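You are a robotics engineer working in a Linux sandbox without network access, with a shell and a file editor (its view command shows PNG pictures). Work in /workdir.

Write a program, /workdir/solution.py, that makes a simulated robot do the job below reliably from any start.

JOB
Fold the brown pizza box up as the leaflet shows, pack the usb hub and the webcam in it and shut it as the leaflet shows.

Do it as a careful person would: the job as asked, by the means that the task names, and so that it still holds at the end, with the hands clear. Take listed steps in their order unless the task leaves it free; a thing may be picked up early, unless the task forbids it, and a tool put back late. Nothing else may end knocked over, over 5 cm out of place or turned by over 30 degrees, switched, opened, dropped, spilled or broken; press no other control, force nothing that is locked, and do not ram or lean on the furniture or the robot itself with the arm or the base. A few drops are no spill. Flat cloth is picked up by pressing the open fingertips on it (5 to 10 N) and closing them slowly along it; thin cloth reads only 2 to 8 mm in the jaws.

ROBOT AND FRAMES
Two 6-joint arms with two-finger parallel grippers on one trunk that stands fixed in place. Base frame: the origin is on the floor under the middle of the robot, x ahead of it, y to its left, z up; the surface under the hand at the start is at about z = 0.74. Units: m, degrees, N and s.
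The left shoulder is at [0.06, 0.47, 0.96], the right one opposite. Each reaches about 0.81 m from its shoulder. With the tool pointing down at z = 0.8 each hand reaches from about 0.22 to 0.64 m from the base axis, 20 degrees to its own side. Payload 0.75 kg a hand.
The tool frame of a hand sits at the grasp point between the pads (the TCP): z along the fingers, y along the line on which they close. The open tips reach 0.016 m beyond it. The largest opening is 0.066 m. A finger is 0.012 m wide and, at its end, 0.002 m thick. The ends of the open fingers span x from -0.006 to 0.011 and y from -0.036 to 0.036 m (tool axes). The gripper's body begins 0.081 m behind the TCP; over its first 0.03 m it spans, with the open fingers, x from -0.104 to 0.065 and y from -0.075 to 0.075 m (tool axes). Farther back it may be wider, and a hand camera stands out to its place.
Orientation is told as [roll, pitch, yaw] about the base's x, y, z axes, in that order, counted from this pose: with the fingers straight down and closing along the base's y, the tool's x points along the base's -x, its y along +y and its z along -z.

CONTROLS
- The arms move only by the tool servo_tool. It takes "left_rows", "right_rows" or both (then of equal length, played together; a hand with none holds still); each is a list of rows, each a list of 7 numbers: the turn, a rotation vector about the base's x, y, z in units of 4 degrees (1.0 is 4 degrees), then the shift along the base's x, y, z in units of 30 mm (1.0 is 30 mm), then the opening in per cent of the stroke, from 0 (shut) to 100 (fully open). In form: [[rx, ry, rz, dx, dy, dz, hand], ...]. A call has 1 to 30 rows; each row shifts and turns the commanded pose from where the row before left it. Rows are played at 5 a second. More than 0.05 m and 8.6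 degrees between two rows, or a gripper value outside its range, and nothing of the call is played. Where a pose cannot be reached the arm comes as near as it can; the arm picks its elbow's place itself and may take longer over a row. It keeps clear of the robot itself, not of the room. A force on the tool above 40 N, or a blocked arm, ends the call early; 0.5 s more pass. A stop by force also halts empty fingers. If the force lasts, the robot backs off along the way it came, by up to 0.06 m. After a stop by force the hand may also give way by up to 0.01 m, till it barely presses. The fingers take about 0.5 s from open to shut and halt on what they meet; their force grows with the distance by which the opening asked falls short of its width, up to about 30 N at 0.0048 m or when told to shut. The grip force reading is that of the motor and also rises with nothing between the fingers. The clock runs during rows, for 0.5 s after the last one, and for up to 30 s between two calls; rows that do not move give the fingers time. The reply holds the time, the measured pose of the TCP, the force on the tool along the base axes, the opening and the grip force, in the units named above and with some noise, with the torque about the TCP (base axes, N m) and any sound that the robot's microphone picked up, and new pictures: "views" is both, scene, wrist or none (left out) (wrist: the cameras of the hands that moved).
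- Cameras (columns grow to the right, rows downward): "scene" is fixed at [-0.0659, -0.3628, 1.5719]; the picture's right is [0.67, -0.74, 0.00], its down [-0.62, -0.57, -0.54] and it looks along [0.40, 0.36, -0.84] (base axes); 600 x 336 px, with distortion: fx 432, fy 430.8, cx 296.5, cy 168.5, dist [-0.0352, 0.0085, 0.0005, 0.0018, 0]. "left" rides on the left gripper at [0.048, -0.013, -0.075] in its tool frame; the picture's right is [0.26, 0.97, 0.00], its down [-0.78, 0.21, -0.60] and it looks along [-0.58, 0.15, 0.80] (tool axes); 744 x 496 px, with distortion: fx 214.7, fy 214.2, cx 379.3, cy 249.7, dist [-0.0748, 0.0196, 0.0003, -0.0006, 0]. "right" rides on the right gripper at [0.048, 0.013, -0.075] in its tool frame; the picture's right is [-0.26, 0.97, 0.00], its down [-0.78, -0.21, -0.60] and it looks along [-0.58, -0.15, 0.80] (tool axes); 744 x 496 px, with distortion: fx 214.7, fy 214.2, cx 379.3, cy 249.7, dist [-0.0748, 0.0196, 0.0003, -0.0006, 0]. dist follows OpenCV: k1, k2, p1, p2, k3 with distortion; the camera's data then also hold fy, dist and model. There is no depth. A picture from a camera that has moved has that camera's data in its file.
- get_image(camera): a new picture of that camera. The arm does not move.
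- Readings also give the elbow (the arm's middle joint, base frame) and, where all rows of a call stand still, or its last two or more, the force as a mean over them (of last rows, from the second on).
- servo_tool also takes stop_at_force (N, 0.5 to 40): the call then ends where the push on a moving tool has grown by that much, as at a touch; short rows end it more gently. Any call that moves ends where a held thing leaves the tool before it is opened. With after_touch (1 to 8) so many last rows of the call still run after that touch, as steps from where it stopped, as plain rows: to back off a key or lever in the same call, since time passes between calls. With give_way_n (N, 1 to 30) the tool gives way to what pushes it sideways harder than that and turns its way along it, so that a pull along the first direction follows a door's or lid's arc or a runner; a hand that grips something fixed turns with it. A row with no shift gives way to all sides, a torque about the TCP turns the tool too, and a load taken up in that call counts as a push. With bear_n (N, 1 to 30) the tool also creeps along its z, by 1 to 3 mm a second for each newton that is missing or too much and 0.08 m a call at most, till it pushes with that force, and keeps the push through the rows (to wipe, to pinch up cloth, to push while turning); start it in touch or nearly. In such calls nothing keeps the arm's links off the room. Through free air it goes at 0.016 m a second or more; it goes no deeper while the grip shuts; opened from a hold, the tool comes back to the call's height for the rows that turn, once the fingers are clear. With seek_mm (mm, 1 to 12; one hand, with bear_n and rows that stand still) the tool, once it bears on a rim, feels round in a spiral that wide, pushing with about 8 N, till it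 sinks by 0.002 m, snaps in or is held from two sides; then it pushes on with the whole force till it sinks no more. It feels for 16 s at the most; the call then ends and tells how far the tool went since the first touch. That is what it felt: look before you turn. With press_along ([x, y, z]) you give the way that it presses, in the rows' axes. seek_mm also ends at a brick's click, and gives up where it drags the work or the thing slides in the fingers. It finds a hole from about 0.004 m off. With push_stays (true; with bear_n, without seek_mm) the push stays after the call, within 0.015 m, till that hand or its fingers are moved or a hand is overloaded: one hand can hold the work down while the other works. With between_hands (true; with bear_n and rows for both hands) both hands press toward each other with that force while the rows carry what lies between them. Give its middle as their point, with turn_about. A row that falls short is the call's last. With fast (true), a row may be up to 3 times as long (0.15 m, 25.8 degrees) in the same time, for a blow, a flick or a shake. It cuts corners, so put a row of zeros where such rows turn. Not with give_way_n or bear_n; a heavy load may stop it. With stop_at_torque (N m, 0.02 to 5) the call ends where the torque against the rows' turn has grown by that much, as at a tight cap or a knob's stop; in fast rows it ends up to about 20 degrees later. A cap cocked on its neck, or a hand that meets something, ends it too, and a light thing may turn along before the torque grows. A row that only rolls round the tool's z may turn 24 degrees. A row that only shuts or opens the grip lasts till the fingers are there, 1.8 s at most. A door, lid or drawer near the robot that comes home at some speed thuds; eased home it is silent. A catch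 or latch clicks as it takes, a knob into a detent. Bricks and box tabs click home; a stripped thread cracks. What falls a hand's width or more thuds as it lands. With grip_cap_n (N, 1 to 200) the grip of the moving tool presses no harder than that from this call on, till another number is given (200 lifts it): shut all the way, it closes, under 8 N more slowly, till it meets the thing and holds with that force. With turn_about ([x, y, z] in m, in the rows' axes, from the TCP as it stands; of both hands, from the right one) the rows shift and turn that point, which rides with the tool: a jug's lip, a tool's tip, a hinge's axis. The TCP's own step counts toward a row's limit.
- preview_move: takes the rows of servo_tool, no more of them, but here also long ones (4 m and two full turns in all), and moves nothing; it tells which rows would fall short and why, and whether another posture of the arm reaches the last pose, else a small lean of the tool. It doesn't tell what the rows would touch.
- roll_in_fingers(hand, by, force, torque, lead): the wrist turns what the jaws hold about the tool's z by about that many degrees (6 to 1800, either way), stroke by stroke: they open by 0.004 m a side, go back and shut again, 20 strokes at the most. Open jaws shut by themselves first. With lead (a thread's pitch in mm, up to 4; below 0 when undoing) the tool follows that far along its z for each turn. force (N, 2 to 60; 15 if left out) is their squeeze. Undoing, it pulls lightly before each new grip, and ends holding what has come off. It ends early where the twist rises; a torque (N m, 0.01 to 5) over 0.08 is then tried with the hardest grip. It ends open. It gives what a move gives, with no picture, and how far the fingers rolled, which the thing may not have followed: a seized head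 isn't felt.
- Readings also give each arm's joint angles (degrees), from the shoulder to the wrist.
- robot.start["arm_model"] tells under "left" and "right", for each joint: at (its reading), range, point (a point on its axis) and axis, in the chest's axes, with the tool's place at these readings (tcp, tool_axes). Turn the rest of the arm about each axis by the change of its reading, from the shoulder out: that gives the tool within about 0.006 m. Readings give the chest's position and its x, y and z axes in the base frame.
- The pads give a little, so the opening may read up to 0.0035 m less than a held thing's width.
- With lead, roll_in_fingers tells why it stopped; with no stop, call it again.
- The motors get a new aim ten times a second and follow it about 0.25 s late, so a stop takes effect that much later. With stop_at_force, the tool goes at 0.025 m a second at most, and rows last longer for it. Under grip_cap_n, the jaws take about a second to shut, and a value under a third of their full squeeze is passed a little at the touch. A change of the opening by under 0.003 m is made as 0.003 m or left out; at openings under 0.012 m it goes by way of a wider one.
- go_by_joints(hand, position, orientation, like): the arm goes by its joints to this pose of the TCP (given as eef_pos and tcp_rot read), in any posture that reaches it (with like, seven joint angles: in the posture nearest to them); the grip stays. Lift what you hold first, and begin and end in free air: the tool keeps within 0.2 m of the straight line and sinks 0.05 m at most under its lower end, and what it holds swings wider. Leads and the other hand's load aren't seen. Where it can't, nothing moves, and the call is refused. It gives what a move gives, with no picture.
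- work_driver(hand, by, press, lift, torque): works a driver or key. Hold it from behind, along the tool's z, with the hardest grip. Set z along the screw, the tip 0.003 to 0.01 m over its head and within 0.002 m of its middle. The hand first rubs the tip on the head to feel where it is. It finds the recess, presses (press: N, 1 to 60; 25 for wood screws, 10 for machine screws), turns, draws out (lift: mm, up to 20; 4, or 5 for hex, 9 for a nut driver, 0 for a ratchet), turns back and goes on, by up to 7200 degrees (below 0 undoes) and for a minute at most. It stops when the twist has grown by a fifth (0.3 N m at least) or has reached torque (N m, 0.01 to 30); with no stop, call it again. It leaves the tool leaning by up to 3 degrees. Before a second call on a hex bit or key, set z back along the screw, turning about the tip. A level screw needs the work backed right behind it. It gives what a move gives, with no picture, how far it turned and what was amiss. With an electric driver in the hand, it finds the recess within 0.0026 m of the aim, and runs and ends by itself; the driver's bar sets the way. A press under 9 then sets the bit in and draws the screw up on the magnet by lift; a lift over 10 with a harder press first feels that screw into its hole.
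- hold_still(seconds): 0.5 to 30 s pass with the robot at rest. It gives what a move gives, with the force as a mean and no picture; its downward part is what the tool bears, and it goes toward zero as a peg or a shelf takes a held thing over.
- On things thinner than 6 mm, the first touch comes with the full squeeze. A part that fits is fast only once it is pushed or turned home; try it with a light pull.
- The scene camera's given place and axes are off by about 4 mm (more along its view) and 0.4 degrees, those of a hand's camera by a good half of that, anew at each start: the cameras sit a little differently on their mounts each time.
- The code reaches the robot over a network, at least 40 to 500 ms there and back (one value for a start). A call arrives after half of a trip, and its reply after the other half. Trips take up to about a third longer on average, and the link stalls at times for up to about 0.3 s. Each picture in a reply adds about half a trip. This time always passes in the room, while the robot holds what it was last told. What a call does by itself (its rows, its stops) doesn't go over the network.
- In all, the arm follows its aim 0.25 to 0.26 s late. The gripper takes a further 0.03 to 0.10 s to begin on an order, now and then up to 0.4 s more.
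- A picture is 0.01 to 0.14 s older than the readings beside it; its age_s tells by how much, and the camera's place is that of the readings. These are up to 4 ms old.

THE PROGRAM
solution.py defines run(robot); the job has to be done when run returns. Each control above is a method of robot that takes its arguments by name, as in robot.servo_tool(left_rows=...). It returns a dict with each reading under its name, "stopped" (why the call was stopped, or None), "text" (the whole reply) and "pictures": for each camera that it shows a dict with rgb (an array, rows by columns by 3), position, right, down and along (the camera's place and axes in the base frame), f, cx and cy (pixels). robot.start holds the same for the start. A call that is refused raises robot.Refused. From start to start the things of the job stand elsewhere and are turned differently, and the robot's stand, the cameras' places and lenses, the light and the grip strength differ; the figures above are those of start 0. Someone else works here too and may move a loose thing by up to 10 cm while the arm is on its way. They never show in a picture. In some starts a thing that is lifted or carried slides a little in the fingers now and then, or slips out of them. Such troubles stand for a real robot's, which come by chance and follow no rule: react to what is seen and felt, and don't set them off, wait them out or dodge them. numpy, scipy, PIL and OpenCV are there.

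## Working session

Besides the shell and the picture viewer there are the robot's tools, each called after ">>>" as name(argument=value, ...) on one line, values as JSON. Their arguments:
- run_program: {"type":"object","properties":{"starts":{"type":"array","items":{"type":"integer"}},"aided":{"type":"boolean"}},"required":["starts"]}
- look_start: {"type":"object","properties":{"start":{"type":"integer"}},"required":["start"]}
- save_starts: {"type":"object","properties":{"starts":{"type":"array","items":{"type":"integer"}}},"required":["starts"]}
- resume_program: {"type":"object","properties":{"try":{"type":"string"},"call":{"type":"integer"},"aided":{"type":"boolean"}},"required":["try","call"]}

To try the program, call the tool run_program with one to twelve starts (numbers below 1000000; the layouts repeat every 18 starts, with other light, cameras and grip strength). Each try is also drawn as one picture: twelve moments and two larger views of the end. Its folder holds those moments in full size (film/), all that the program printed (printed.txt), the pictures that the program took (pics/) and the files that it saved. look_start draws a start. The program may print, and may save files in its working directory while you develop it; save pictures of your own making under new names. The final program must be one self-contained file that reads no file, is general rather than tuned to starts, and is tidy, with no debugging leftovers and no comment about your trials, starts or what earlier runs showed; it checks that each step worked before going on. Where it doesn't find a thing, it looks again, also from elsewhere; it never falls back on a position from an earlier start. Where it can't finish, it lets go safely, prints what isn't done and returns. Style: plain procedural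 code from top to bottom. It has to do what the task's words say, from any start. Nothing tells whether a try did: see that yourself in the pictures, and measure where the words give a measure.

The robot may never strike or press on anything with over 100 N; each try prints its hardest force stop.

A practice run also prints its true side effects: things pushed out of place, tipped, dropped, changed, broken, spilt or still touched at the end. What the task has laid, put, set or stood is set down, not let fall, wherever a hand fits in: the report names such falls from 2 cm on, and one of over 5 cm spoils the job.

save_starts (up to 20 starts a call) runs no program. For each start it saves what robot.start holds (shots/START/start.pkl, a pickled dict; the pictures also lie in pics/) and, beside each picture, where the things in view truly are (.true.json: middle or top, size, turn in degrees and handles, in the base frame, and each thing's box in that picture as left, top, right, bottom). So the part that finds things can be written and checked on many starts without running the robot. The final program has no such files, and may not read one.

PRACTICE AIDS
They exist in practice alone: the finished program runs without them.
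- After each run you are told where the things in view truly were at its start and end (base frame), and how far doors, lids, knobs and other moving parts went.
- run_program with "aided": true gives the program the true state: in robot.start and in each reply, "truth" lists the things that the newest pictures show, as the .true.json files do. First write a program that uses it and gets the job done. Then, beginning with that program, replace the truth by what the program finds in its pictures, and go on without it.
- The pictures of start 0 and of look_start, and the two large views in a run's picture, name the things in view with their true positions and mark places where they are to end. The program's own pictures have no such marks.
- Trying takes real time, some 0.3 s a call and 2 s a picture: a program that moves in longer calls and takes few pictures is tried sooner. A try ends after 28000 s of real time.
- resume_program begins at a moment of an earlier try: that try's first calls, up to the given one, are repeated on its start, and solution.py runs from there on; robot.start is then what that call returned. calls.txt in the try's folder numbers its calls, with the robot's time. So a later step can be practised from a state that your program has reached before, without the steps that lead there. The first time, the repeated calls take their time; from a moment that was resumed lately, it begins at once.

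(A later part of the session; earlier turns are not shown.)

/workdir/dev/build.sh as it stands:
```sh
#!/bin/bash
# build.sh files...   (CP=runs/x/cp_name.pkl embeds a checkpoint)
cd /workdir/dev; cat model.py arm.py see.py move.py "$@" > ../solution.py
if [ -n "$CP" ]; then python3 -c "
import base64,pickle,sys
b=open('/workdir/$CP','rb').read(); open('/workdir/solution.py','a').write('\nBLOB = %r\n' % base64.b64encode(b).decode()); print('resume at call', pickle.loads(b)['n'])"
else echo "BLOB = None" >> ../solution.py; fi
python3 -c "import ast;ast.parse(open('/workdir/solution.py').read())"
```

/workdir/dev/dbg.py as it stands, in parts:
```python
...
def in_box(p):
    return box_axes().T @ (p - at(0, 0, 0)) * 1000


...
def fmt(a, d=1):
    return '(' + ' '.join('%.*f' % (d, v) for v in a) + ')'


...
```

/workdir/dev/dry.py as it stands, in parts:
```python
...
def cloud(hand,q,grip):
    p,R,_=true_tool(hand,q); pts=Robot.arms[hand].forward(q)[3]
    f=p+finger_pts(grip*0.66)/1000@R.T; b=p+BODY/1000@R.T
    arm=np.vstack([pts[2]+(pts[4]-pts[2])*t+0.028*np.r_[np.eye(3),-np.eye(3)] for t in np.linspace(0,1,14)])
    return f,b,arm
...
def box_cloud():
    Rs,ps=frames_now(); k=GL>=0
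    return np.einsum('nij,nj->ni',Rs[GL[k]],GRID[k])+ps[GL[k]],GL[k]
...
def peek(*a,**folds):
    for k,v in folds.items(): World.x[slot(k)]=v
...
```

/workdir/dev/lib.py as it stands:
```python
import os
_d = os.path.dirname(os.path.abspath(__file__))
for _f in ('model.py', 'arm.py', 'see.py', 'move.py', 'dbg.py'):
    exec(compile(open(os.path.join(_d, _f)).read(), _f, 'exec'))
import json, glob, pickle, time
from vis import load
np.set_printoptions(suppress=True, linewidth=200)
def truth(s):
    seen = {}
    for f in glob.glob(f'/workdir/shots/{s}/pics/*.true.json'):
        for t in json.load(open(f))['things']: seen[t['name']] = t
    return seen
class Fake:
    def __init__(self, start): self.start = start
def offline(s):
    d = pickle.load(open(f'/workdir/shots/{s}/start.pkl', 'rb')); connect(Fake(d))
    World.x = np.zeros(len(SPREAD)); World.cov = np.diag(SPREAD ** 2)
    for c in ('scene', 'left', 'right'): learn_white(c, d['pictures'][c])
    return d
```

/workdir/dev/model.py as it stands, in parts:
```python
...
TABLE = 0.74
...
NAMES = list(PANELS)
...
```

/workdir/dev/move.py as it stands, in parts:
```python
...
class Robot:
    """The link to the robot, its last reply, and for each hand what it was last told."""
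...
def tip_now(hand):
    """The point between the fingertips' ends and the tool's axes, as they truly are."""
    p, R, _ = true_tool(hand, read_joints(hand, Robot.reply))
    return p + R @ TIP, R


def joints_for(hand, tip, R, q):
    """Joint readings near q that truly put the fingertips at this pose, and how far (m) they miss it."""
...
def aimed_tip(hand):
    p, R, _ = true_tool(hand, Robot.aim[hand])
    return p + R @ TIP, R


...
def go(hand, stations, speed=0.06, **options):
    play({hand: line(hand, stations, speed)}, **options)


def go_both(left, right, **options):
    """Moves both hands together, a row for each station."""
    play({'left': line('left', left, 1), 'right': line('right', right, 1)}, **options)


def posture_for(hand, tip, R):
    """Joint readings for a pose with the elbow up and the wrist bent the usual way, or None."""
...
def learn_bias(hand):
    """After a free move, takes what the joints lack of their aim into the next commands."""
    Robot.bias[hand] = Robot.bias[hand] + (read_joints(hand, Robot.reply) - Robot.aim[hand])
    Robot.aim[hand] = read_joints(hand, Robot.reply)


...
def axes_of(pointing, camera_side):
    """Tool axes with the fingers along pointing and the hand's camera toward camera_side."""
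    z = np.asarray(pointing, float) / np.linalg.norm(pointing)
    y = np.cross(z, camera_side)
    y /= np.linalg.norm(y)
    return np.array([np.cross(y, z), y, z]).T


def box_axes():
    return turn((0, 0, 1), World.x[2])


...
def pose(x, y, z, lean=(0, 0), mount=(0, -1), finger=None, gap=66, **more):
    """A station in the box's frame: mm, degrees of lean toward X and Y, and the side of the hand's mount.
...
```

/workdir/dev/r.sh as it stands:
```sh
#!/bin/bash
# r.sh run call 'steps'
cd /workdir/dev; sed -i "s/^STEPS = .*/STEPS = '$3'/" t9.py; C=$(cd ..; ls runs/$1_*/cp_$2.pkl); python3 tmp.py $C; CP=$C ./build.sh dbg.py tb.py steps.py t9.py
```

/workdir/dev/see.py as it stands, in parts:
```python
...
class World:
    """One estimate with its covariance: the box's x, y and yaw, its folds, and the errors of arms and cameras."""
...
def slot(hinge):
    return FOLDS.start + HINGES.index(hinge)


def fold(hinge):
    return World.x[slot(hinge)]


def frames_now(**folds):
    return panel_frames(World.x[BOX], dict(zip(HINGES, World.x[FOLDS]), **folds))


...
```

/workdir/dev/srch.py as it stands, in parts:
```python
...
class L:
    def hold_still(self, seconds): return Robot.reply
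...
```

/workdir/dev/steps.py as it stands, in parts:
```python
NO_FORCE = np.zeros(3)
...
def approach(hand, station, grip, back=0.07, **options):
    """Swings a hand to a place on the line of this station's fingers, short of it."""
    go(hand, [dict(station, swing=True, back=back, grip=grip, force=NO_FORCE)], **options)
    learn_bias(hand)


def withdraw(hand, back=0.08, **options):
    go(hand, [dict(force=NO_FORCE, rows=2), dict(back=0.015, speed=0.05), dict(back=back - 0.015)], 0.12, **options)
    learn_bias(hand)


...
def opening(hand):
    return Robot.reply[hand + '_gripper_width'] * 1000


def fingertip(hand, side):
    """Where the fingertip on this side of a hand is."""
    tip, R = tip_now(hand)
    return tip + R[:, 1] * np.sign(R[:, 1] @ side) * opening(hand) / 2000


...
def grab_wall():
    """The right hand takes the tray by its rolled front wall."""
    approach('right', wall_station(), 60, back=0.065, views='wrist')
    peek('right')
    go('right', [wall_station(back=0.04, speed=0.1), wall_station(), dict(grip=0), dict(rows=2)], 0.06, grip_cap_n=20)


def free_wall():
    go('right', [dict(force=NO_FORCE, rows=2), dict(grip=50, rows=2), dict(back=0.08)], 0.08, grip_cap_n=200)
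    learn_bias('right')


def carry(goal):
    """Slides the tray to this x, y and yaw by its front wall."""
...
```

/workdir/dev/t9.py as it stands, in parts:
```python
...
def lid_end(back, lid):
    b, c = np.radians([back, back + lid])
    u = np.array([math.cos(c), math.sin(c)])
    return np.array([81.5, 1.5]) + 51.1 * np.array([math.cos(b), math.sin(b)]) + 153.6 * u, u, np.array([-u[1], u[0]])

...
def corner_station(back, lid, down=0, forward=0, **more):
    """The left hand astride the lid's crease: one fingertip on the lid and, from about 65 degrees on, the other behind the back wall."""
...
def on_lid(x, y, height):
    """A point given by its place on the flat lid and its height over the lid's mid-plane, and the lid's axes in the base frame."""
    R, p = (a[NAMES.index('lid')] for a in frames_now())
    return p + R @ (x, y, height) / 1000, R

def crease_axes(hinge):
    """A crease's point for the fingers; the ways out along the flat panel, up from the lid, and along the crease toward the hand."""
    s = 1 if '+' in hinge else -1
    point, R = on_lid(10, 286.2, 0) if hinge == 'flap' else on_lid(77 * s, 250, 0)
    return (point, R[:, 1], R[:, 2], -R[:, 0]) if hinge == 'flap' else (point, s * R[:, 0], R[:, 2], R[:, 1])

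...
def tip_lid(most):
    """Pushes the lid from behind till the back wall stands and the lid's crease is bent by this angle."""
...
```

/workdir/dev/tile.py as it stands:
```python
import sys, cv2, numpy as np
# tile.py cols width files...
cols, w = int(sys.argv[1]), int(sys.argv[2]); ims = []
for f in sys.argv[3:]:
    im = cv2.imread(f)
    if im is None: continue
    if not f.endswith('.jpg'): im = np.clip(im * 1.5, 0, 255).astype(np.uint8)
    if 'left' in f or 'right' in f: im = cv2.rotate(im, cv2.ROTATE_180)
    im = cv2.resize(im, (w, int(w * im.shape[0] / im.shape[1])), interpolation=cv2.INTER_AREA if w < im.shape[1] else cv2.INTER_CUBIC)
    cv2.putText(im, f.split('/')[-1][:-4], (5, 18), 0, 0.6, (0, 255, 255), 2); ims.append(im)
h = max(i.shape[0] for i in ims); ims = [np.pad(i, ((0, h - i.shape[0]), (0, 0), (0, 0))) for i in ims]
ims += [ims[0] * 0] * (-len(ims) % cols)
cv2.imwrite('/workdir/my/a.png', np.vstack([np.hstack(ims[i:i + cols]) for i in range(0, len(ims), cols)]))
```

>>> resume_program(try="060_start12", call=150, aided=true)

```text
start 12: the program ran to its end; ended at 492 s after 6 calls; force stops 0; side effects: none; picture: runs/061_start12/film.png
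truly, at the start (base frame, m): brown pizza box middle [0.358, 0.087, 0.741], turned -5.0 degrees; usb hub middle [0.35, -0.286, 0.748], turned -26.0 degrees; brown pizza box inside top [0.358, 0.088, 0.743], turned -5.0 degrees; webcam middle [0.286, -0.18, 0.749], turned -42.0 degrees; brown pizza box front wall middle [0.349, -0.02, 0.741], turned to -0.0 degrees (shut 90.0, open 0.0); brown pizza box left side middle [0.251, 0.096, 0.741], turned to -0.0 degrees (shut 90.0, open 0.0); brown pizza box wall top middle [0.346, -0.049, 0.741], turned to -0.0 degrees (shut 90.0, open 0.0); brown pizza box right side middle [0.465, 0.077, 0.741], turned to -0.0 degrees (shut 90.0, open 0.0); brown pizza box left front ear middle [0.242, -0.011, 0.741], turned to -0.0 degrees (shut 90.0, open 0.0); brown pizza box inner wall middle [0.344, -0.077, 0.741], turned to -0.0 degrees (shut 90.0, open 0.0); brown pizza box back wall middle [0.368, 0.194, 0.741], turned to -0.0 degrees (shut 90.0, open 0.0); brown pizza box right front ear middle [0.455, -0.03, 0.741], turned to -0.0 degrees (shut 90.0, open 0.0); brown pizza box left back ear middle [0.261, 0.202, 0.741], turned to 0.0 degrees (shut 90.0, open 0.0); brown pizza box right back ear middle [0.474, 0.184, 0.741], turned to 0.0 degrees (shut 90.0, open 0.0); hard disk middle [0.405, -0.398, 0.789], turned -90.0 degrees; leaflet middle [0.625, 0.015, 0.873], turned -89.0 degrees
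truly, at the end (base frame, m): brown pizza box middle [0.326, 0.114, 0.741], turned 11.0 degrees; usb hub middle [0.355, 0.114, 0.751], turned 100.0 degrees; brown pizza box inside top [0.326, 0.116, 0.743], turned 11.0 degrees; webcam middle [0.299, 0.103, 0.752], turned -79.0 degrees; brown pizza box wall top middle [0.341, 0.037, 0.793], turned to 81.5 degrees (shut 90.0, open 0.0); brown pizza box front wall middle [0.342, 0.034, 0.767], turned to 89.5 degrees (shut 90.0, open 0.0); brown pizza box inner wall middle [0.34, 0.041, 0.768], turned to 97.6 degrees (shut 90.0, open 0.0); brown pizza box left side middle [0.246, 0.099, 0.767], turned to 89.0 degrees (shut 90.0, open 0.0); brown pizza box lid flap middle [0.299, 0.258, 0.95], turned to 11.4 degrees (shut 90.0, open 0.0); brown pizza box right side middle [0.406, 0.13, 0.767], turned to 90.0 degrees (shut 90.0, open 0.0); brown pizza box right lid wing middle [0.386, 0.241, 0.861], turned to 74.5 degrees (shut 90.0, open 0.0); brown pizza box left back ear middle [0.259, 0.182, 0.767], turned to 88.1 degrees (shut 90.0, open 0.0); brown pizza box lid middle [0.302, 0.243, 0.854], turned to 31.9 degrees (shut 90.0, open 0.0); brown pizza box right back ear middle [0.363, 0.203, 0.767], turned to 86.9 degrees (shut 90.0, open 0.0); brown pizza box back wall middle [0.308, 0.212, 0.76], turned to 47.0 degrees (shut 90.0, open 0.0); brown pizza box left lid wing middle [0.207, 0.226, 0.857], turned to 0.1 degrees (shut 90.0, open 0.0)
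truly, parts that move: brown pizza box front wall turns from 90 (shut) to 0 (open) degrees: -0 at the start, -0 to 89.7 on the way, 89.5 at the end; brown pizza box left side turns from 90 (shut) to 0 (open) degrees: -0 at the start, -0 to 89 on the way, 89 at the end; brown pizza box wall top turns from 90 (shut) to 0 (open) degrees: -0 at the start, -0 to 81.5 on the way, 81.5 at the end; brown pizza box right side turns from 90 (shut) to 0 (open) degrees: -0 at the start, -0 to 90 on the way, 90 at the end; brown pizza box left front ear turns from 90 (shut) to 0 (open) degrees: -0 at the start, -0 to -0 on the way, -0 at the end; brown pizza box inner wall turns from 90 (shut) to 0 (open) degrees: -0 at the start, -0 to 97.6 on the way, 97.6 at the end; brown pizza box back wall turns from 90 (shut) to 0 (open) degrees: -0 at the start, -0 to 52.1 on the way, 47 at the end; brown pizza box right front ear turns from 90 (shut) to 0 (open) degrees: -0 at the start, -0 to -0 on the way, -0 at the end
  #152 look 69 l 99/351 box (348 102 -2) T  front 90 top 82 inner 98 back 48 lid 31 flap 12 side+ 90 bear+ 87 wing+ 74 side- 89 bear- 88
  #153 look 70 l 148/533 box (329 113 10) T  back 52 lid 34 wing+ 77
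  #155 look 71 l 148/531 box (327 113 11) T  back 47 lid 32 wing+ 74
== checkpoint sq at call 156
```

```bash
cd /workdir/dev; cat >> t9.py <<'EOF'

def squeeze_station(hinge, angle, wider=0, short=0, **more):
    point, out, up, along = crease_axes(hinge)
    half, tilt = math.radians(90 - angle / 2), math.radians(40)
    middle = math.sin(half) * up - math.cos(half) * out
    gap = min(66, 62 * math.sin(half) + 3 / math.cos(half) + wider)
    return dict(tip=point + (0.031 * math.cos(half) - 0.0037 - short) * middle, axes=axes_of(math.sin(tilt) * middle - math.cos(tilt) * along, -middle), grip=gap / 0.66, **more)

def sq():
    hinge, most = 'wing+', 165
    rest, along = fold(hinge), crease_axes(hinge)[3]
    print('right', Robot.reply['right_contact_force'], fmt(in_box(tip_now('right')[0])))
    go('left', [squeeze_station(hinge, rest, 20, 0.022, shift=0.03 * along), squeeze_station(hinge, rest, 20, 0.022)], 0.1); learn_bias('left')
    arc = [squeeze_station(hinge, a) for a in np.linspace(rest, most, 18)]
    home = [squeeze_station(hinge, a, 0.2 * (most - a)) for a in np.linspace(most, 85, 8)] + [squeeze_station(hinge, 85, 20, 0.022, speed=0.08)]
    go('left', [squeeze_station(hinge, rest, 12, speed=0.05)], 0.2, views='wrist'); peek('left')
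    for k in range(0, 18, 3):
        go('left', arc[k:k + 3], 0.3, views='wrist'); print('plan %.0f gap %.0f' % (np.linspace(rest, most, 18)[k + 2], opening('left'))); peek('left')
    Robot.reply = Robot.link.hold_still(seconds=3)
    go('left', home, 0.2, views='wrist')
    peek('left', **{hinge: 0.647 * (most - 12)})
EOF
F=1 ./r.sh 060 150 'sq'
```

```text
right [-0.6, 0.4, -0.5] (-1.6 -81.1 54.9)
  fingers 23 wing+ (81 150 167)
  fingers 5 wing+ (68 130 156)
  fingers 1 wing+ (67 129 156)
plan 85 gap 50
  fingers 1 wing+ (61 129 156)
plan 101 gap 43
  fingers 1 wing+ (60 129 156)
plan 117 gap 36
  fingers 1 wing+ (54 132 156)
plan 133 gap 28
  fingers 1 wing+ (52 134 155)
plan 149 gap 20
  fingers 1 wing+ (50 138 154)
plan 165 gap 11
  fingers 1 wing+ (55 131 156)
sq       hands 174 table 157 platform 210 leaflet 82 body-box 34 upper 50 bend 84 elbow 71 limit 14 calls 9

resume at call 150
```

>>> resume_program(try="060_start12", call=150, aided=true)

```text
start 12: the program ran to its end; ended at 497 s after 10 calls; force stops 0; side effects: kit front is still touched; kit roll is still touched; picture: runs/062_start12/film.png
truly, at the start (base frame, m): brown pizza box middle [0.358, 0.087, 0.741], turned -5.0 degrees; usb hub middle [0.35, -0.286, 0.748], turned -26.0 degrees; brown pizza box inside top [0.358, 0.088, 0.743], turned -5.0 degrees; webcam middle [0.286, -0.18, 0.749], turned -42.0 degrees; brown pizza box front wall middle [0.349, -0.02, 0.741], turned to -0.0 degrees (shut 90.0, open 0.0); brown pizza box left side middle [0.251, 0.096, 0.741], turned to -0.0 degrees (shut 90.0, open 0.0); brown pizza box wall top middle [0.346, -0.049, 0.741], turned to -0.0 degrees (shut 90.0, open 0.0); brown pizza box right side middle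 [0.465, 0.077, 0.741], turned to -0.0 degrees (shut 90.0, open 0.0); brown pizza box left front ear middle [0.242, -0.011, 0.741], turned to -0.0 degrees (shut 90.0, open 0.0); brown pizza box inner wall middle [0.344, -0.077, 0.741], turned to -0.0 degrees (shut 90.0, open 0.0); brown pizza box back wall middle [0.368, 0.194, 0.741], turned to -0.0 degrees (shut 90.0, open 0.0); brown pizza box right front ear middle [0.455, -0.03, 0.741], turned to -0.0 degrees (shut 90.0, open 0.0); brown pizza box left back ear middle [0.261, 0.202, 0.741], turned to 0.0 degrees (shut 90.0, open 0.0); brown pizza box right back ear middle [0.474, 0.184, 0.741], turned to 0.0 degrees (shut 90.0, open 0.0); hard disk middle [0.405, -0.398, 0.789], turned -90.0 degrees; leaflet middle [0.625, 0.015, 0.873], turned -89.0 degrees
truly, at the end (base frame, m): brown pizza box middle [0.333, 0.113, 0.742], turned 7.0 degrees; usb hub middle [0.361, 0.111, 0.752], turned 97.0 degrees; brown pizza box inside top [0.333, 0.114, 0.743], turned 7.0 degrees; webcam middle [0.305, 0.103, 0.753], turned -83.0 degrees; brown pizza box wall top middle [0.342, 0.035, 0.793], turned to 81.5 degrees (shut 90.0, open 0.0); brown pizza box front wall middle [0.343, 0.031, 0.767], turned to 89.5 degrees (shut 90.0, open 0.0); brown pizza box inner wall middle [0.342, 0.038, 0.768], turned to 97.6 degrees (shut 90.0, open 0.0); brown pizza box right lid wing middle [0.401, 0.234, 0.861], turned to 74.5 degrees (shut 90.0, open 0.0); brown pizza box lid flap middle [0.316, 0.256, 0.95], turned to 11.5 degrees (shut 90.0, open 0.0); brown pizza box left side middle [0.252, 0.103, 0.767], turned to 89.0 degrees (shut 90.0, open 0.0); brown pizza box lid middle [0.317, 0.242, 0.854], turned to 32.1 degrees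 (shut 90.0, open 0.0); brown pizza box right side middle [0.414, 0.122, 0.767], turned to 89.9 degrees (shut 90.0, open 0.0); brown pizza box right back ear middle [0.376, 0.198, 0.767], turned to 86.9 degrees (shut 90.0, open 0.0); brown pizza box left back ear middle [0.271, 0.185, 0.768], turned to 88.2 degrees (shut 90.0, open 0.0); brown pizza box back wall middle [0.321, 0.211, 0.76], turned to 47.2 degrees (shut 90.0, open 0.0); brown pizza box left lid wing middle [0.221, 0.231, 0.858], turned to 0.1 degrees (shut 90.0, open 0.0)
truly, parts that move: brown pizza box front wall turns from 90 (shut) to 0 (open) degrees: -0 at the start, -0 to 89.7 on the way, 89.5 at the end; brown pizza box left side turns from 90 (shut) to 0 (open) degrees: -0 at the start, -0 to 89 on the way, 89 at the end; brown pizza box wall top turns from 90 (shut) to 0 (open) degrees: -0 at the start, -0 to 81.5 on the way, 81.5 at the end; brown pizza box right side turns from 90 (shut) to 0 (open) degrees: -0 at the start, -0 to 90 on the way, 89.9 at the end; brown pizza box left front ear turns from 90 (shut) to 0 (open) degrees: -0 at the start, -0 to -0 on the way, -0 at the end; brown pizza box inner wall turns from 90 (shut) to 0 (open) degrees: -0 at the start, -0 to 97.6 on the way, 97.6 at the end; brown pizza box back wall turns from 90 (shut) to 0 (open) degrees: -0 at the start, -0 to 51.5 on the way, 47.2 at the end; brown pizza box right front ear turns from 90 (shut) to 0 (open) degrees: -0 at the start, -0 to -0 on the way, -0 at the end
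right [-0.4, -2.9, 19.8] (-2.6 -81.2 53.4)
  #152 look 69 l 99/360 box (348 103 -3) T  front 90 top 82 inner 98 back 47 lid 31 flap 12 side+ 90 bear+ 87 wing+ 74 side- 89 bear- 88
plan 85 gap 49
  #153 look 70 l 101/383 box (348 103 -2) T  wing+ 83
plan 101 gap 43
  #154 look 71 l 118/416 box (347 103 -2) T  wing+ 93
plan 117 gap 36
  #155 look 72 l 130/456 box (344 104 0) T  lid 33 wing+ 99
plan 133 gap 27
  #156 look 73 l 130/522 box (342 106 2) T  back 49 wing+ 104
plan 149 gap 20
  #157 look 74 l 139/521 box (337 110 5) T  wing+ 96
plan 165 gap 11
  #158 look 75 l 160/514 box (335 111 6) T  back 52 wing+ 85
  #160 look 76 l 123/459 box (334 112 7) T  back 47 wing+ 74
== checkpoint sq at call 160
```

```bash
cd /workdir/dev; cat >> t9.py <<'EOF'

def pinch_station(hinge, angle, **more):
    s = 1 if '+' in hinge else -1
    point, R = on_lid(77 * s, 253, 0)
    a, tilt = math.radians(angle), math.radians(22)
    panel = math.cos(a) * s * R[:, 0] + math.sin(a) * R[:, 2]
    return dict(tip=point + 0.035 * panel, axes=axes_of(-math.cos(tilt) * R[:, 1] - math.sin(tilt) * panel, -panel), **more)

def pm():
    hinge, most = 'wing+', 156
    approach('left', pinch_station(hinge, fold(hinge)), 70, back=0.06, views='wrist'); peek('left')
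    go('left', [pinch_station(hinge, 0, back=0.03)], 0.08); learn_bias('left')
    arc = [pinch_station(hinge, a) for a in np.arange(6, most + 1, 6)]
    home = [pinch_station(hinge, a) for a in np.arange(most - 6, 89, -6)]
    go('left', [pinch_station(hinge, 0), dict(grip=0, rows=1), dict(rows=1)], 0.06, views='wrist'); peek('left')
    go('left', arc[:-4], 0.2, views='wrist'); print('plan 132', opening('left')); peek('left')
    for k in range(-4, 0):
        go('left', [arc[k], dict(rows=2)], 0.2, views='wrist'); print('plan', most + 6 + 6 * k, opening('left'), fmt(in_box(tip_now('left')[0]) - in_box(aimed_tip('left')[0]))); peek('left')
    Robot.reply = Robot.link.hold_still(seconds=30); peek('left')
    go('left', home + [dict(grip=40, rows=2), dict(back=0.05, speed=0.08)], 0.2, views='wrist')
    learn_bias('left'); peek('left', **{hinge: 90})
EOF
./r.sh 059 142 'pm'
```

```text
plan 132 0.0
plan 138 0.0 (0.0 0.0 0.0)
plan 144 0.0 (0.0 0.0 0.0)
plan 150 0.0 (0.0 0.0 0.0)
plan 156 0.0 (0.0 0.0 0.0)
pm       hands 45 table 161 platform 129 leaflet 26 body-box 3 [l(49 122 160)flap] upper 37 bend 43 elbow 44 limit 17 calls 9

resume at call 142
```

>>> resume_program(try="059_start12", call=142, aided=true)

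```text
start 12: the program ran to its end; ended at 500 s after 11 calls; force stops 0; side effects: kit front is still touched; kit roll is still touched; picture: runs/063_start12/film.png
truly, at the start (base frame, m): brown pizza box middle [0.358, 0.087, 0.741], turned -5.0 degrees; usb hub middle [0.35, -0.286, 0.748], turned -26.0 degrees; brown pizza box inside top [0.358, 0.088, 0.743], turned -5.0 degrees; webcam middle [0.286, -0.18, 0.749], turned -42.0 degrees; brown pizza box front wall middle [0.349, -0.02, 0.741], turned to -0.0 degrees (shut 90.0, open 0.0); brown pizza box left side middle [0.251, 0.096, 0.741], turned to -0.0 degrees (shut 90.0, open 0.0); brown pizza box wall top middle [0.346, -0.049, 0.741], turned to -0.0 degrees (shut 90.0, open 0.0); brown pizza box right side middle [0.465, 0.077, 0.741], turned to -0.0 degrees (shut 90.0, open 0.0); brown pizza box left front ear middle [0.242, -0.011, 0.741], turned to -0.0 degrees (shut 90.0, open 0.0); brown pizza box inner wall middle [0.344, -0.077, 0.741], turned to -0.0 degrees (shut 90.0, open 0.0); brown pizza box back wall middle [0.368, 0.194, 0.741], turned to -0.0 degrees (shut 90.0, open 0.0); brown pizza box right front ear middle [0.455, -0.03, 0.741], turned to -0.0 degrees (shut 90.0, open 0.0); brown pizza box left back ear middle [0.261, 0.202, 0.741], turned to 0.0 degrees (shut 90.0, open 0.0); brown pizza box right back ear middle [0.474, 0.184, 0.741], turned to 0.0 degrees (shut 90.0, open 0.0); hard disk middle [0.405, -0.398, 0.789], turned -90.0 degrees; leaflet middle [0.625, 0.015, 0.873], turned -89.0 degrees
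truly, at the end (base frame, m): brown pizza box middle [0.346, 0.104, 0.741], turned -2.0 degrees; usb hub middle [0.374, 0.098, 0.751], turned 88.0 degrees; brown pizza box inside top [0.346, 0.106, 0.743], turned -2.0 degrees; webcam middle [0.317, 0.099, 0.752], turned -92.0 degrees; brown pizza box wall top middle [0.343, 0.026, 0.793], turned to 81.5 degrees (shut 90.0, open 0.0); brown pizza box front wall middle [0.343, 0.023, 0.767], turned to 89.5 degrees (shut 90.0, open 0.0); brown pizza box inner wall middle [0.343, 0.03, 0.768], turned to 97.6 degrees (shut 90.0, open 0.0); brown pizza box lid flap middle [0.353, 0.265, 0.947], turned to -2.0 degrees (shut 90.0, open 0.0); brown pizza box right lid wing middle [0.427, 0.219, 0.861], turned to 92.0 degrees (shut 90.0, open 0.0); brown pizza box left side middle [0.264, 0.108, 0.767], turned to 89.0 degrees (shut 90.0, open 0.0); brown pizza box right side middle [0.428, 0.101, 0.767], turned to 89.9 degrees (shut 90.0, open 0.0); brown pizza box lid middle [0.352, 0.24, 0.853], turned to 29.0 degrees (shut 90.0, open 0.0); brown pizza box left back ear middle [0.296, 0.186, 0.767], turned to 88.2 degrees (shut 90.0, open 0.0); brown pizza box right back ear middle [0.402, 0.182, 0.767], turned to 86.9 degrees (shut 90.0, open 0.0); brown pizza box back wall middle [0.35, 0.204, 0.76], turned to 46.5 degrees (shut 90.0, open 0.0); brown pizza box left lid wing middle [0.255, 0.245, 0.856], turned to 0.1 degrees (shut 90.0, open 0.0)
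truly, parts that move: brown pizza box front wall turns from 90 (shut) to 0 (open) degrees: -0 at the start, -0 to 90.5 on the way, 89.5 at the end; brown pizza box left side turns from 90 (shut) to 0 (open) degrees: -0 at the start, -0 to 89.1 on the way, 89 at the end; brown pizza box wall top turns from 90 (shut) to 0 (open) degrees: -0 at the start, -0 to 81.5 on the way, 81.5 at the end; brown pizza box right side turns from 90 (shut) to 0 (open) degrees: -0 at the start, -0 to 90 on the way, 89.9 at the end; brown pizza box left front ear turns from 90 (shut) to 0 (open) degrees: -0 at the start, -0 to 90 on the way, 90 at the end; brown pizza box inner wall turns from 90 (shut) to 0 (open) degrees: -0 at the start, -0 to 97.7 on the way, 97.6 at the end; brown pizza box back wall turns from 90 (shut) to 0 (open) degrees: -0 at the start, -0 to 90.5 on the way, 46.5 at the end; brown pizza box right front ear turns from 90 (shut) to 0 (open) degrees: -0 at the start, -0 to 89.8 on the way, 89.6 at the end
  #143 look 64 l 144/392 box (347 100 -3) T  front 90 top 82 inner 98 back 46 lid 32 flap 12 side+ 90 bear+ 87 side- 89 bear- 88
  #145 look 65 l 129/377 box (347 100 -3) T  
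plan 132 2.0
  #146 look 66 l 46/590 box (349 99 -3) T  back 50 lid 26 wing+ 132
plan 138 2.0 (-1.1 3.1 4.1)
  #147 look 67 l 38/648 box (349 100 -3) T  flap 5 wing+ 138
plan 144 2.0 (-0.9 3.0 4.9)
  #148 look 68 l 35/650 box (349 100 -3) T  flap -1 wing+ 143
plan 150 2.0 (-1.0 3.8 5.4)
  #149 look 69 l 56/653 box (349 100 -3) T  flap -8 wing+ 149
plan 156 2.0 (-1.3 4.1 5.1)
  #150 look 70 l 50/649 box (348 100 -2) T  flap -15 fear+ 90 wing+ 153
  #152 look 71 l 65/655 box (348 101 -2) T  lid 25
  #153 look 72 l 173/606 box (347 103 -2) T  back 46 lid 29 flap -2 wing+ 92
== checkpoint pm at call 153
```

```bash
cd /workdir/dev; cat > s6.py <<'EOF'
from s2 import *
def fst(angle,tilt,sgn,X,**f):
    R,p=(a[NAMES.index('lid')] for a in frames_now(**f)); point=p+R@(X,286.2,0)/1000
    a,t=math.radians(angle),math.radians(tilt); panel=math.cos(a)*R[:,1]+math.sin(a)*R[:,2]; along=-R[:,0]
    return dict(tip=point+0.022*panel,axes=axes_of(-math.cos(t)*along-math.sin(t)*panel,sgn*(math.sin(t)*along-math.cos(t)*panel)))
def evf(box,tilt,sgn,lean,X):
    World.x[:3]=box; World.x[slot('wing+')]=92; World.x[slot('wing-')]=92
    s=pose(0,-76,55,(0,-40),(0,1)); qr=posture_for('right',s['tip'],s['axes']); RC=cKDTree(np.vstack(cloud('right',qr,90)))
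    w=dict(leaf=9,plat=9,box=9,fing=9,hands=9,bend=999,lim=999,step=0,up=99); q=None
    for a in np.arange(0,121,10):
        World.x[slot('flap')]=a; World.x[slot('back')]=46-lean/2*a/120; World.x[slot('lid')]=29-lean/2*a/120; s=fst(a,tilt,sgn,X)
        if q is None:
            q=posture_for('left',s['tip'],s['axes'])
            if q is None: return None
        else:
            q0=q; q,m=joints_for('left',s['tip'],s['axes'],q)
            if m>0.002 or q[4]<0.15: return 'fail at %d'%a+fmt(np.degrees(q),0)
            w['step']=max(w['step'],np.degrees(np.abs(q-q0).max()))
        f,b,ar=cloud('left',q,4); al=np.vstack([f,b,ar]); bc,bl=box_cloud(); k=(al[:,2]<1.02)
        w['leaf']=min(w['leaf'],((0.505+(al[k,2]-TABLE)*0.727-al[k,0])*0.81).min())
        w['plat']=min(w['plat'],np.maximum(al[:,0]-0.177,al[:,2]-0.835).min())
        w['box']=min(w['box'],cKDTree(bc).query(b)[0].min())
        w['fing']=min(w['fing'],cKDTree(bc[bl!=NAMES.index('flap')]).query(f)[0].min())
        w['hands']=min(w['hands'],RC.query(al)[0].min()); w['up']=min(w['up'],np.degrees(q[1]))
        w['bend']=min(w['bend'],np.degrees(q[4])); w['lim']=min(w['lim'],np.degrees(np.minimum(q-Robot.arms['left'].limits[:,0],Robot.arms['left'].limits[:,1]-q).min()))
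    return ' '.join('%s %.0f'%(k,v*(1 if k in('bend','lim','step','up') else 1000)) for k,v in w.items())
for tilt in (35,50,65):
  for sgn in (1,-1):
    for lean in (0,16,30):
      print(tilt,sgn,lean,evf((0.355,0.045,0),tilt,sgn,lean,10))
EOF
python3 s6.py
```

```text
35 1 0 leaf 199 plat 20 box 1 fing 1 hands 16 bend 40 lim 19 step 14 up -5
35 1 16 leaf 207 plat 46 box 1 fing 1 hands 48 bend 40 lim 28 step 12 up -5
35 1 30 leaf 194 plat 43 box 1 fing 1 hands 85 bend 40 lim 36 step 10 up -5
35 -1 0 leaf 216 plat 22 box 0 fing 2 hands 80 bend 40 lim 19 step 14 up -4
35 -1 16 leaf 207 plat 46 box 0 fing 2 hands 116 bend 40 lim 28 step 12 up -4
35 -1 30 leaf 194 plat 19 box 0 fing 2 hands 149 bend 40 lim 37 step 10 up -4
50 1 0 leaf 165 plat 17 box 2 fing 15 hands 2 bend 31 lim 8 step 11 up -7
50 1 16 leaf 181 plat 47 box 2 fing 15 hands 35 bend 31 lim 19 step 9 up -7
50 1 30 leaf 192 plat 57 box 2 fing 15 hands 75 bend 31 lim 31 step 8 up -7
50 -1 0 leaf 196 plat 18 box 3 fing 14 hands 68 bend 31 lim 8 step 11 up -7
50 -1 16 leaf 203 plat 47 box 3 fing 14 hands 102 bend 31 lim 19 step 9 up -7
50 -1 30 leaf 193 plat 28 box 3 fing 14 hands 127 bend 31 lim 31 step 7 up -7
65 1 0 fail at 120(66 61 66 -74 126 32)
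65 1 16 leaf 148 plat 67 box 10 fing 16 hands 39 bend 38 lim 9 step 9 up -5
65 1 30 leaf 156 plat 74 box 10 fing 16 hands 59 bend 38 lim 22 step 7 up -5
65 -1 0 fail at 120(67 60 69 -73 126 -147)
65 -1 16 leaf 181 plat 49 box 27 fing 16 hands 47 bend 37 lim 9 step 9 up -6
65 -1 30 leaf 182 plat 39 box 27 fing 16 hands 66 bend 37 lim 22 step 7 up -6
```

```bash
cd /workdir/dev; python3 rd.py 057 205 221 | cut -c1-250 | sed "s/'side-': [0-9]*, //; s/'side+': [0-9]*, //; s/'top': [0-9]*, //; s/'inner': [0-9]*, //; s/'bear-': [0-9]*,* *//; s/'bear+': [0-9]*,* *//; s/'front': [0-9]*, //"; cd ../runs/057_start12; python3 ../../dev/tile.py 2 700 v087_right.jpg v088_right.jpg v089_right.jpg v090_right.jpg
```

```text
205 654s l (-1 306 89) miss (-1 -1 -1) lean (-2 55) w 66 gf 0 F (1 -1 3) cmd (0 0 0) 
   look 84 (373 -89 -0) {'flap': 50, 'wing+': 96, 'wing-': 89, 'back': 39}
206 661s l (1 134 156) miss (1 75 92) lean (-1 49) w 66 gf 0 F (-7 6 0) cmd (-0 -1 -1) 
207 666s l (6 63 58) miss (6 4 -5) lean (-1 37) w 66 gf 0 F (-7 10 3) cmd (-0 -1 -1) 
   look 85 (373 -88 -1) {'back': 90, 'flap': 50, 'lid': 62, 'wing+': 96, 'wing-': 89, 'side-': 89}
208 669s r (-3 -114 94) miss (1 -1 1) lean (-0 -40) w 59 gf 0 F (6 3 -4) cmd (0 0 0) 
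   look 86 (372 -91 -1) {'back': 90, 'flap': 50, 'lid': 62, 'wing+': 96, 'wing-': 89, 'side-': 89}
209 671s r (-2 -94 118) miss (-2 -0 -4) lean (0 -50) w 50 gf 0 F (-5 -4 2) cmd (0 0 0) 
   look 87 (371 -93 -1) {'flap': 50, 'back': 90, 'lid': 61, 'wing+': 96, 'wing-': 89, 'side-': 89}
210 672s r (-1 -84 117) miss (-1 -1 -1) lean (0 -50) w 50 gf 0 F (-7 -3 2) cmd (0 0 0) 
211 676s l (-3 57 59) miss (-3 -2 -5) lean (-0 38) w 66 gf 0 F (-2 8 2) cmd (-0 -4 -1) 
211 676s r (-4 -67 71) miss (-4 1 -1) lean (0 -50) w 50 gf 0 F (-4 -5 4) cmd (0 3 -1) 
   look 88 (369 -93 -0) {'flap': 109, 'back': 90, 'lid': 65, 'wing+': 96, 'wing-': 89, 'side-': 89}
212 680s l (-1 48 59) miss (-1 -6 5) lean (-1 27) w 66 gf 0 F (-6 12 9) cmd (-0 -4 -2) 
212 680s r (-4 -71 54) miss (-4 1 -1) lean (1 -49) w 50 gf 1 F (1 -2 0) cmd (0 3 -1) 
   look 89 (369 -103 -0) {'flap': 114, 'back': 90, 'lid': 70, 'wing+': 96, 'wing-': 89, 'side-': 89}
213 684s l (-2 48 54) miss (-2 -6 3) lean (-1 23) w 64 gf 1 F (-5 12 19) cmd (-0 -5 -12) 
213 684s r (-4 -64 51) miss (-5 -1 -4) lean (1 -49) w 50 gf 1 F (2 -2 -3) cmd (0 3 -1) 
   look 90 (368 -111 -0) {'flap': 133, 'back': 89, 'lid': 79, 'wing+': 96, 'wing-': 89, 'side-': 89}
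214 687s l (0 54 44) miss (0 0 -7) lean (-0 21) w 63 gf 1 F (-4 5 5) cmd (-0 -1 -5) 
214 687s r (2 -85 66) miss (1 0 1) lean (-0 -50) w 50 gf 0 F (5 3 -6) cmd (0 0 0) 
   look 91 (369 -115 -1) {'back': 88, 'flap': 88, 'lid': 92, 'wing+': 96, 'wing-': 89, 'side-': 89}
215 689s l (1 55 45) miss (1 1 -2) lean (-0 13) w 63 gf 0 F (-8 13 16) cmd (0 0 -8) 
   look 92 (370 -116 -0) {'back': 90, 'lid': 92, 'flap': 88, 'wing+': 95, 'wing-': 89, 'side-': 90}
217 695s l (4 90 149) miss (6 1 -7) lean (-1 13) w 66 gf 0 F (8 -12 -1) cmd (0 0 0) 
   look 93 (371 -119 -0) {'flap': 85, 'fear-': 90, 'lid': 94, 'wing-': 89, 'wing+': 95, 'back': 88, }
   look 94 (371 -119 -0) {'flap': 85, 'fear-': 90, 'lid': 94, 'wing-': 89, 'wing+': 95, 'back': 88, }
```

View /workdir/my/a.png

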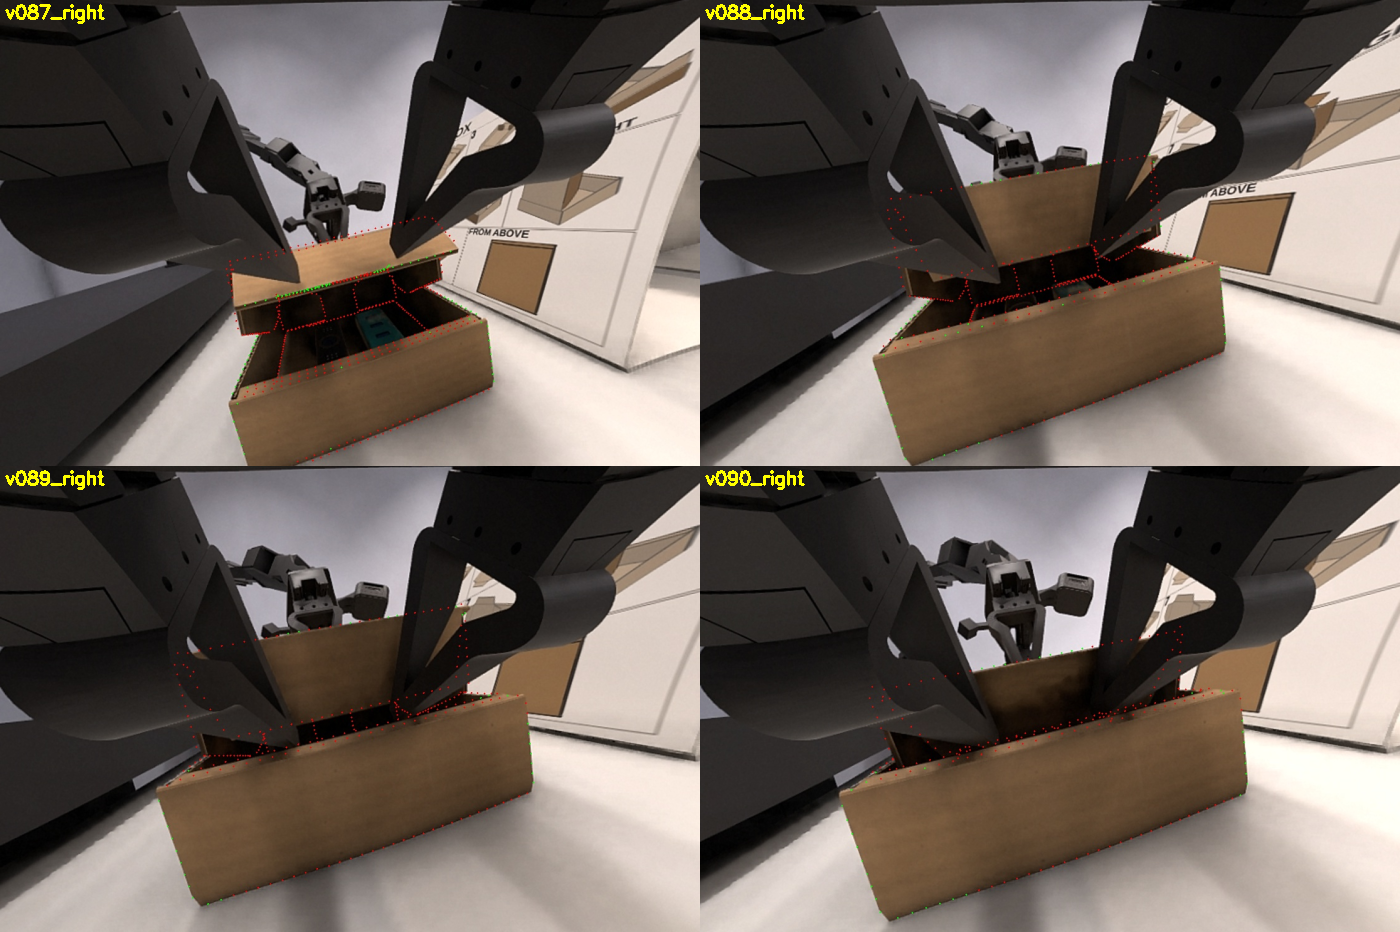

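```bash
cd /workdir/dev; cat >> t9.py <<'EOF'

def over():
    grab_wall()
    carry((0.355, 0.045, 0))
    free_wall()

def pinch_station(hinge, angle, **more):
    """The jaws across a wing or the flap of the raised lid; as the flap folds, the lid leans back."""
    a = math.radians(angle)
    lean = 0.1 * angle if hinge == 'flap' else 0
    R, p = (frame[NAMES.index('lid')] for frame in frames_now(back=fold('back') - lean, lid=fold('lid') - lean))
    if hinge == 'flap':
        point, out, along, radius, tilt = (10, 286.2, 0), R[:, 1], -R[:, 0], 0.022, math.radians(65)
    else:
        s = 1 if '+' in hinge else -1
        point, out, along, radius, tilt = (77 * s, 252, 0), s * R[:, 0], R[:, 1], 0.034, math.radians(22)
    panel = math.cos(a) * out + math.sin(a) * R[:, 2]
    axes = axes_of(-math.cos(tilt) * along - math.sin(tilt) * panel, panel if hinge == 'flap' else -panel)
    return dict(tip=p + R @ point / 1000 + radius * panel, axes=axes, **more)

def pinch_over(hinge, most, seconds):
    """Pinches a panel of the raised lid and turns it about its crease."""
    approach('left', pinch_station(hinge, fold(hinge)), 70, back=0.06, views='wrist'); peek('left')
    rest, end = fold(hinge), 0.62 * (most - 15)
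    go('left', [pinch_station(hinge, rest, back=0.03)], 0.08); learn_bias('left')
    arc = [pinch_station(hinge, a) for a in np.arange(most, rest + 3, -6)[::-1]]
    home = [pinch_station(hinge, a) for a in np.linspace(most, end, 10)]
    go('left', [pinch_station(hinge, rest), dict(grip=0, rows=1), dict(rows=1)], 0.06); print('   pinch', opening('left'))
    go('left', arc + [dict(rows=3)], 0.2, views='wrist'); peek('left', **{hinge: most})
    Robot.reply = Robot.link.hold_still(seconds=seconds)
    go('left', home + [dict(grip=40, rows=2), dict(back=0.05, speed=0.08)], 0.2, views='wrist')
    learn_bias('left'); peek('left', **{hinge: end}, **(dict(back=40, lid=22) if hinge == 'flap' else {}))

def over_lid():
    R, p = (frame[NAMES.index('lid')] for frame in frames_now())
    go('left', [dict(shift=(0.35 - (aimed_tip('left')[0] - p) @ R[:, 1]) * R[:, 1])], 0.12)

def p1(): pinch_over('wing+', 158, 15); over_lid()
def p2(): 
    R, p = (frame[NAMES.index('lid')] for frame in frames_now())
    go('left', [dict(pinch_station('wing-', 60), tip=p + R @ (-0.07, 0.335, 0.06), swing=True)])
    pinch_over('wing-', 158, 15); over_lid()
def p3(): pinch_over('flap', 118, 0.5); go('left', [dict(shift=(0, 0, 0.08))], 0.12)

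def blade_station(lid, flap, push, **more):
    """The right hand's shut fingertips on the outer face of the flap."""
    end, u, n = lid_end(90, lid)
    a = math.radians(90 + lid + flap)
    along, inward = np.array([math.cos(a), math.sin(a)]), np.array([-math.sin(a), math.cos(a)])
    return pose(0, *(end + 23 * along - 2 * inward), (0, -48), (1, 0), grip=0, force=(0, *(push * inward)), **more)

def lower():
    go('left', [dict(corner_station(fold('back') - 8, fold('lid'), back=0.06, shift=(0, 0, 0.12)), swing=True, grip=100)])
    tip_lid(62)
    withdraw('right', 0.06)
    approach('right', blade_station(62, fold('flap'), 0), 0, back=0.045, views='wrist'); peek('right')

def tuck():
    lid, flap = fold('lid'), fold('flap')
    go('right', [blade_station(lid, flap, 0, back=0.012)], 0.06); learn_bias('right')
    shares = np.linspace(0, 1, 12)
    def both(lids, flaps, pushes, downs):
        rows = [[np.interp(t, (0, 1), ends) for ends in (lids, flaps, pushes, downs)] for t in shares]
        return [corner_station(90, l + 62 - lid, down, push) for l, f, push, down in rows] + [dict()] * 2, [blade_station(l, f, push) for l, f, push, down in rows] + [dict()] * 2
    plans = [both((lid, 68), (flap, 105), (0, 4.5), (1.5, 2.5)), both((68, 80), (105, 100), (4.5, 4.5), (2.5, 4))]
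    off = ([corner_station(90, 82, 4, push) for push in (3.5, 2.5, 1.5, 0.5)], [dict(force=NO_FORCE, rows=2), dict(shift=box_axes() @ (0, -0.01, 0.002), rows=2), dict(shift=box_axes() @ (0, -0.03, 0.02), rows=3)])
    go('right', [blade_station(lid, flap, 0)], 0.04)
    for plan in plans:
        go_both(*plan, views='wrist'); peek('right', lid=80, flap=100)
        print('   span %.1f' % ((fingertip('left', box_axes()[:, 1]) - tip_now('right')[0]) @ box_axes()[:, 1] * 1000), fmt(in_box(tip_now('right')[0])))
    go_both(*off, views='wrist'); learn_bias('right'); peek('right')
EOF
F=1 ./r.sh 059 119 'over pack steep p1 p2 p3 lower tuck close' | grep -v "fingers [0-9][0-9]\|held"
```

```text
ls: cannot access 'runs/059_*/cp_119.pkl': No such file or directory
Traceback (most recent call last):
  File "/workdir/dev/tmp.py", line 6, in <module>
    st=pickle.load(open('/workdir/'+sys.argv[1],'rb'))
                                    ~~~~~~~~^^^
IndexError: list index out of range
```

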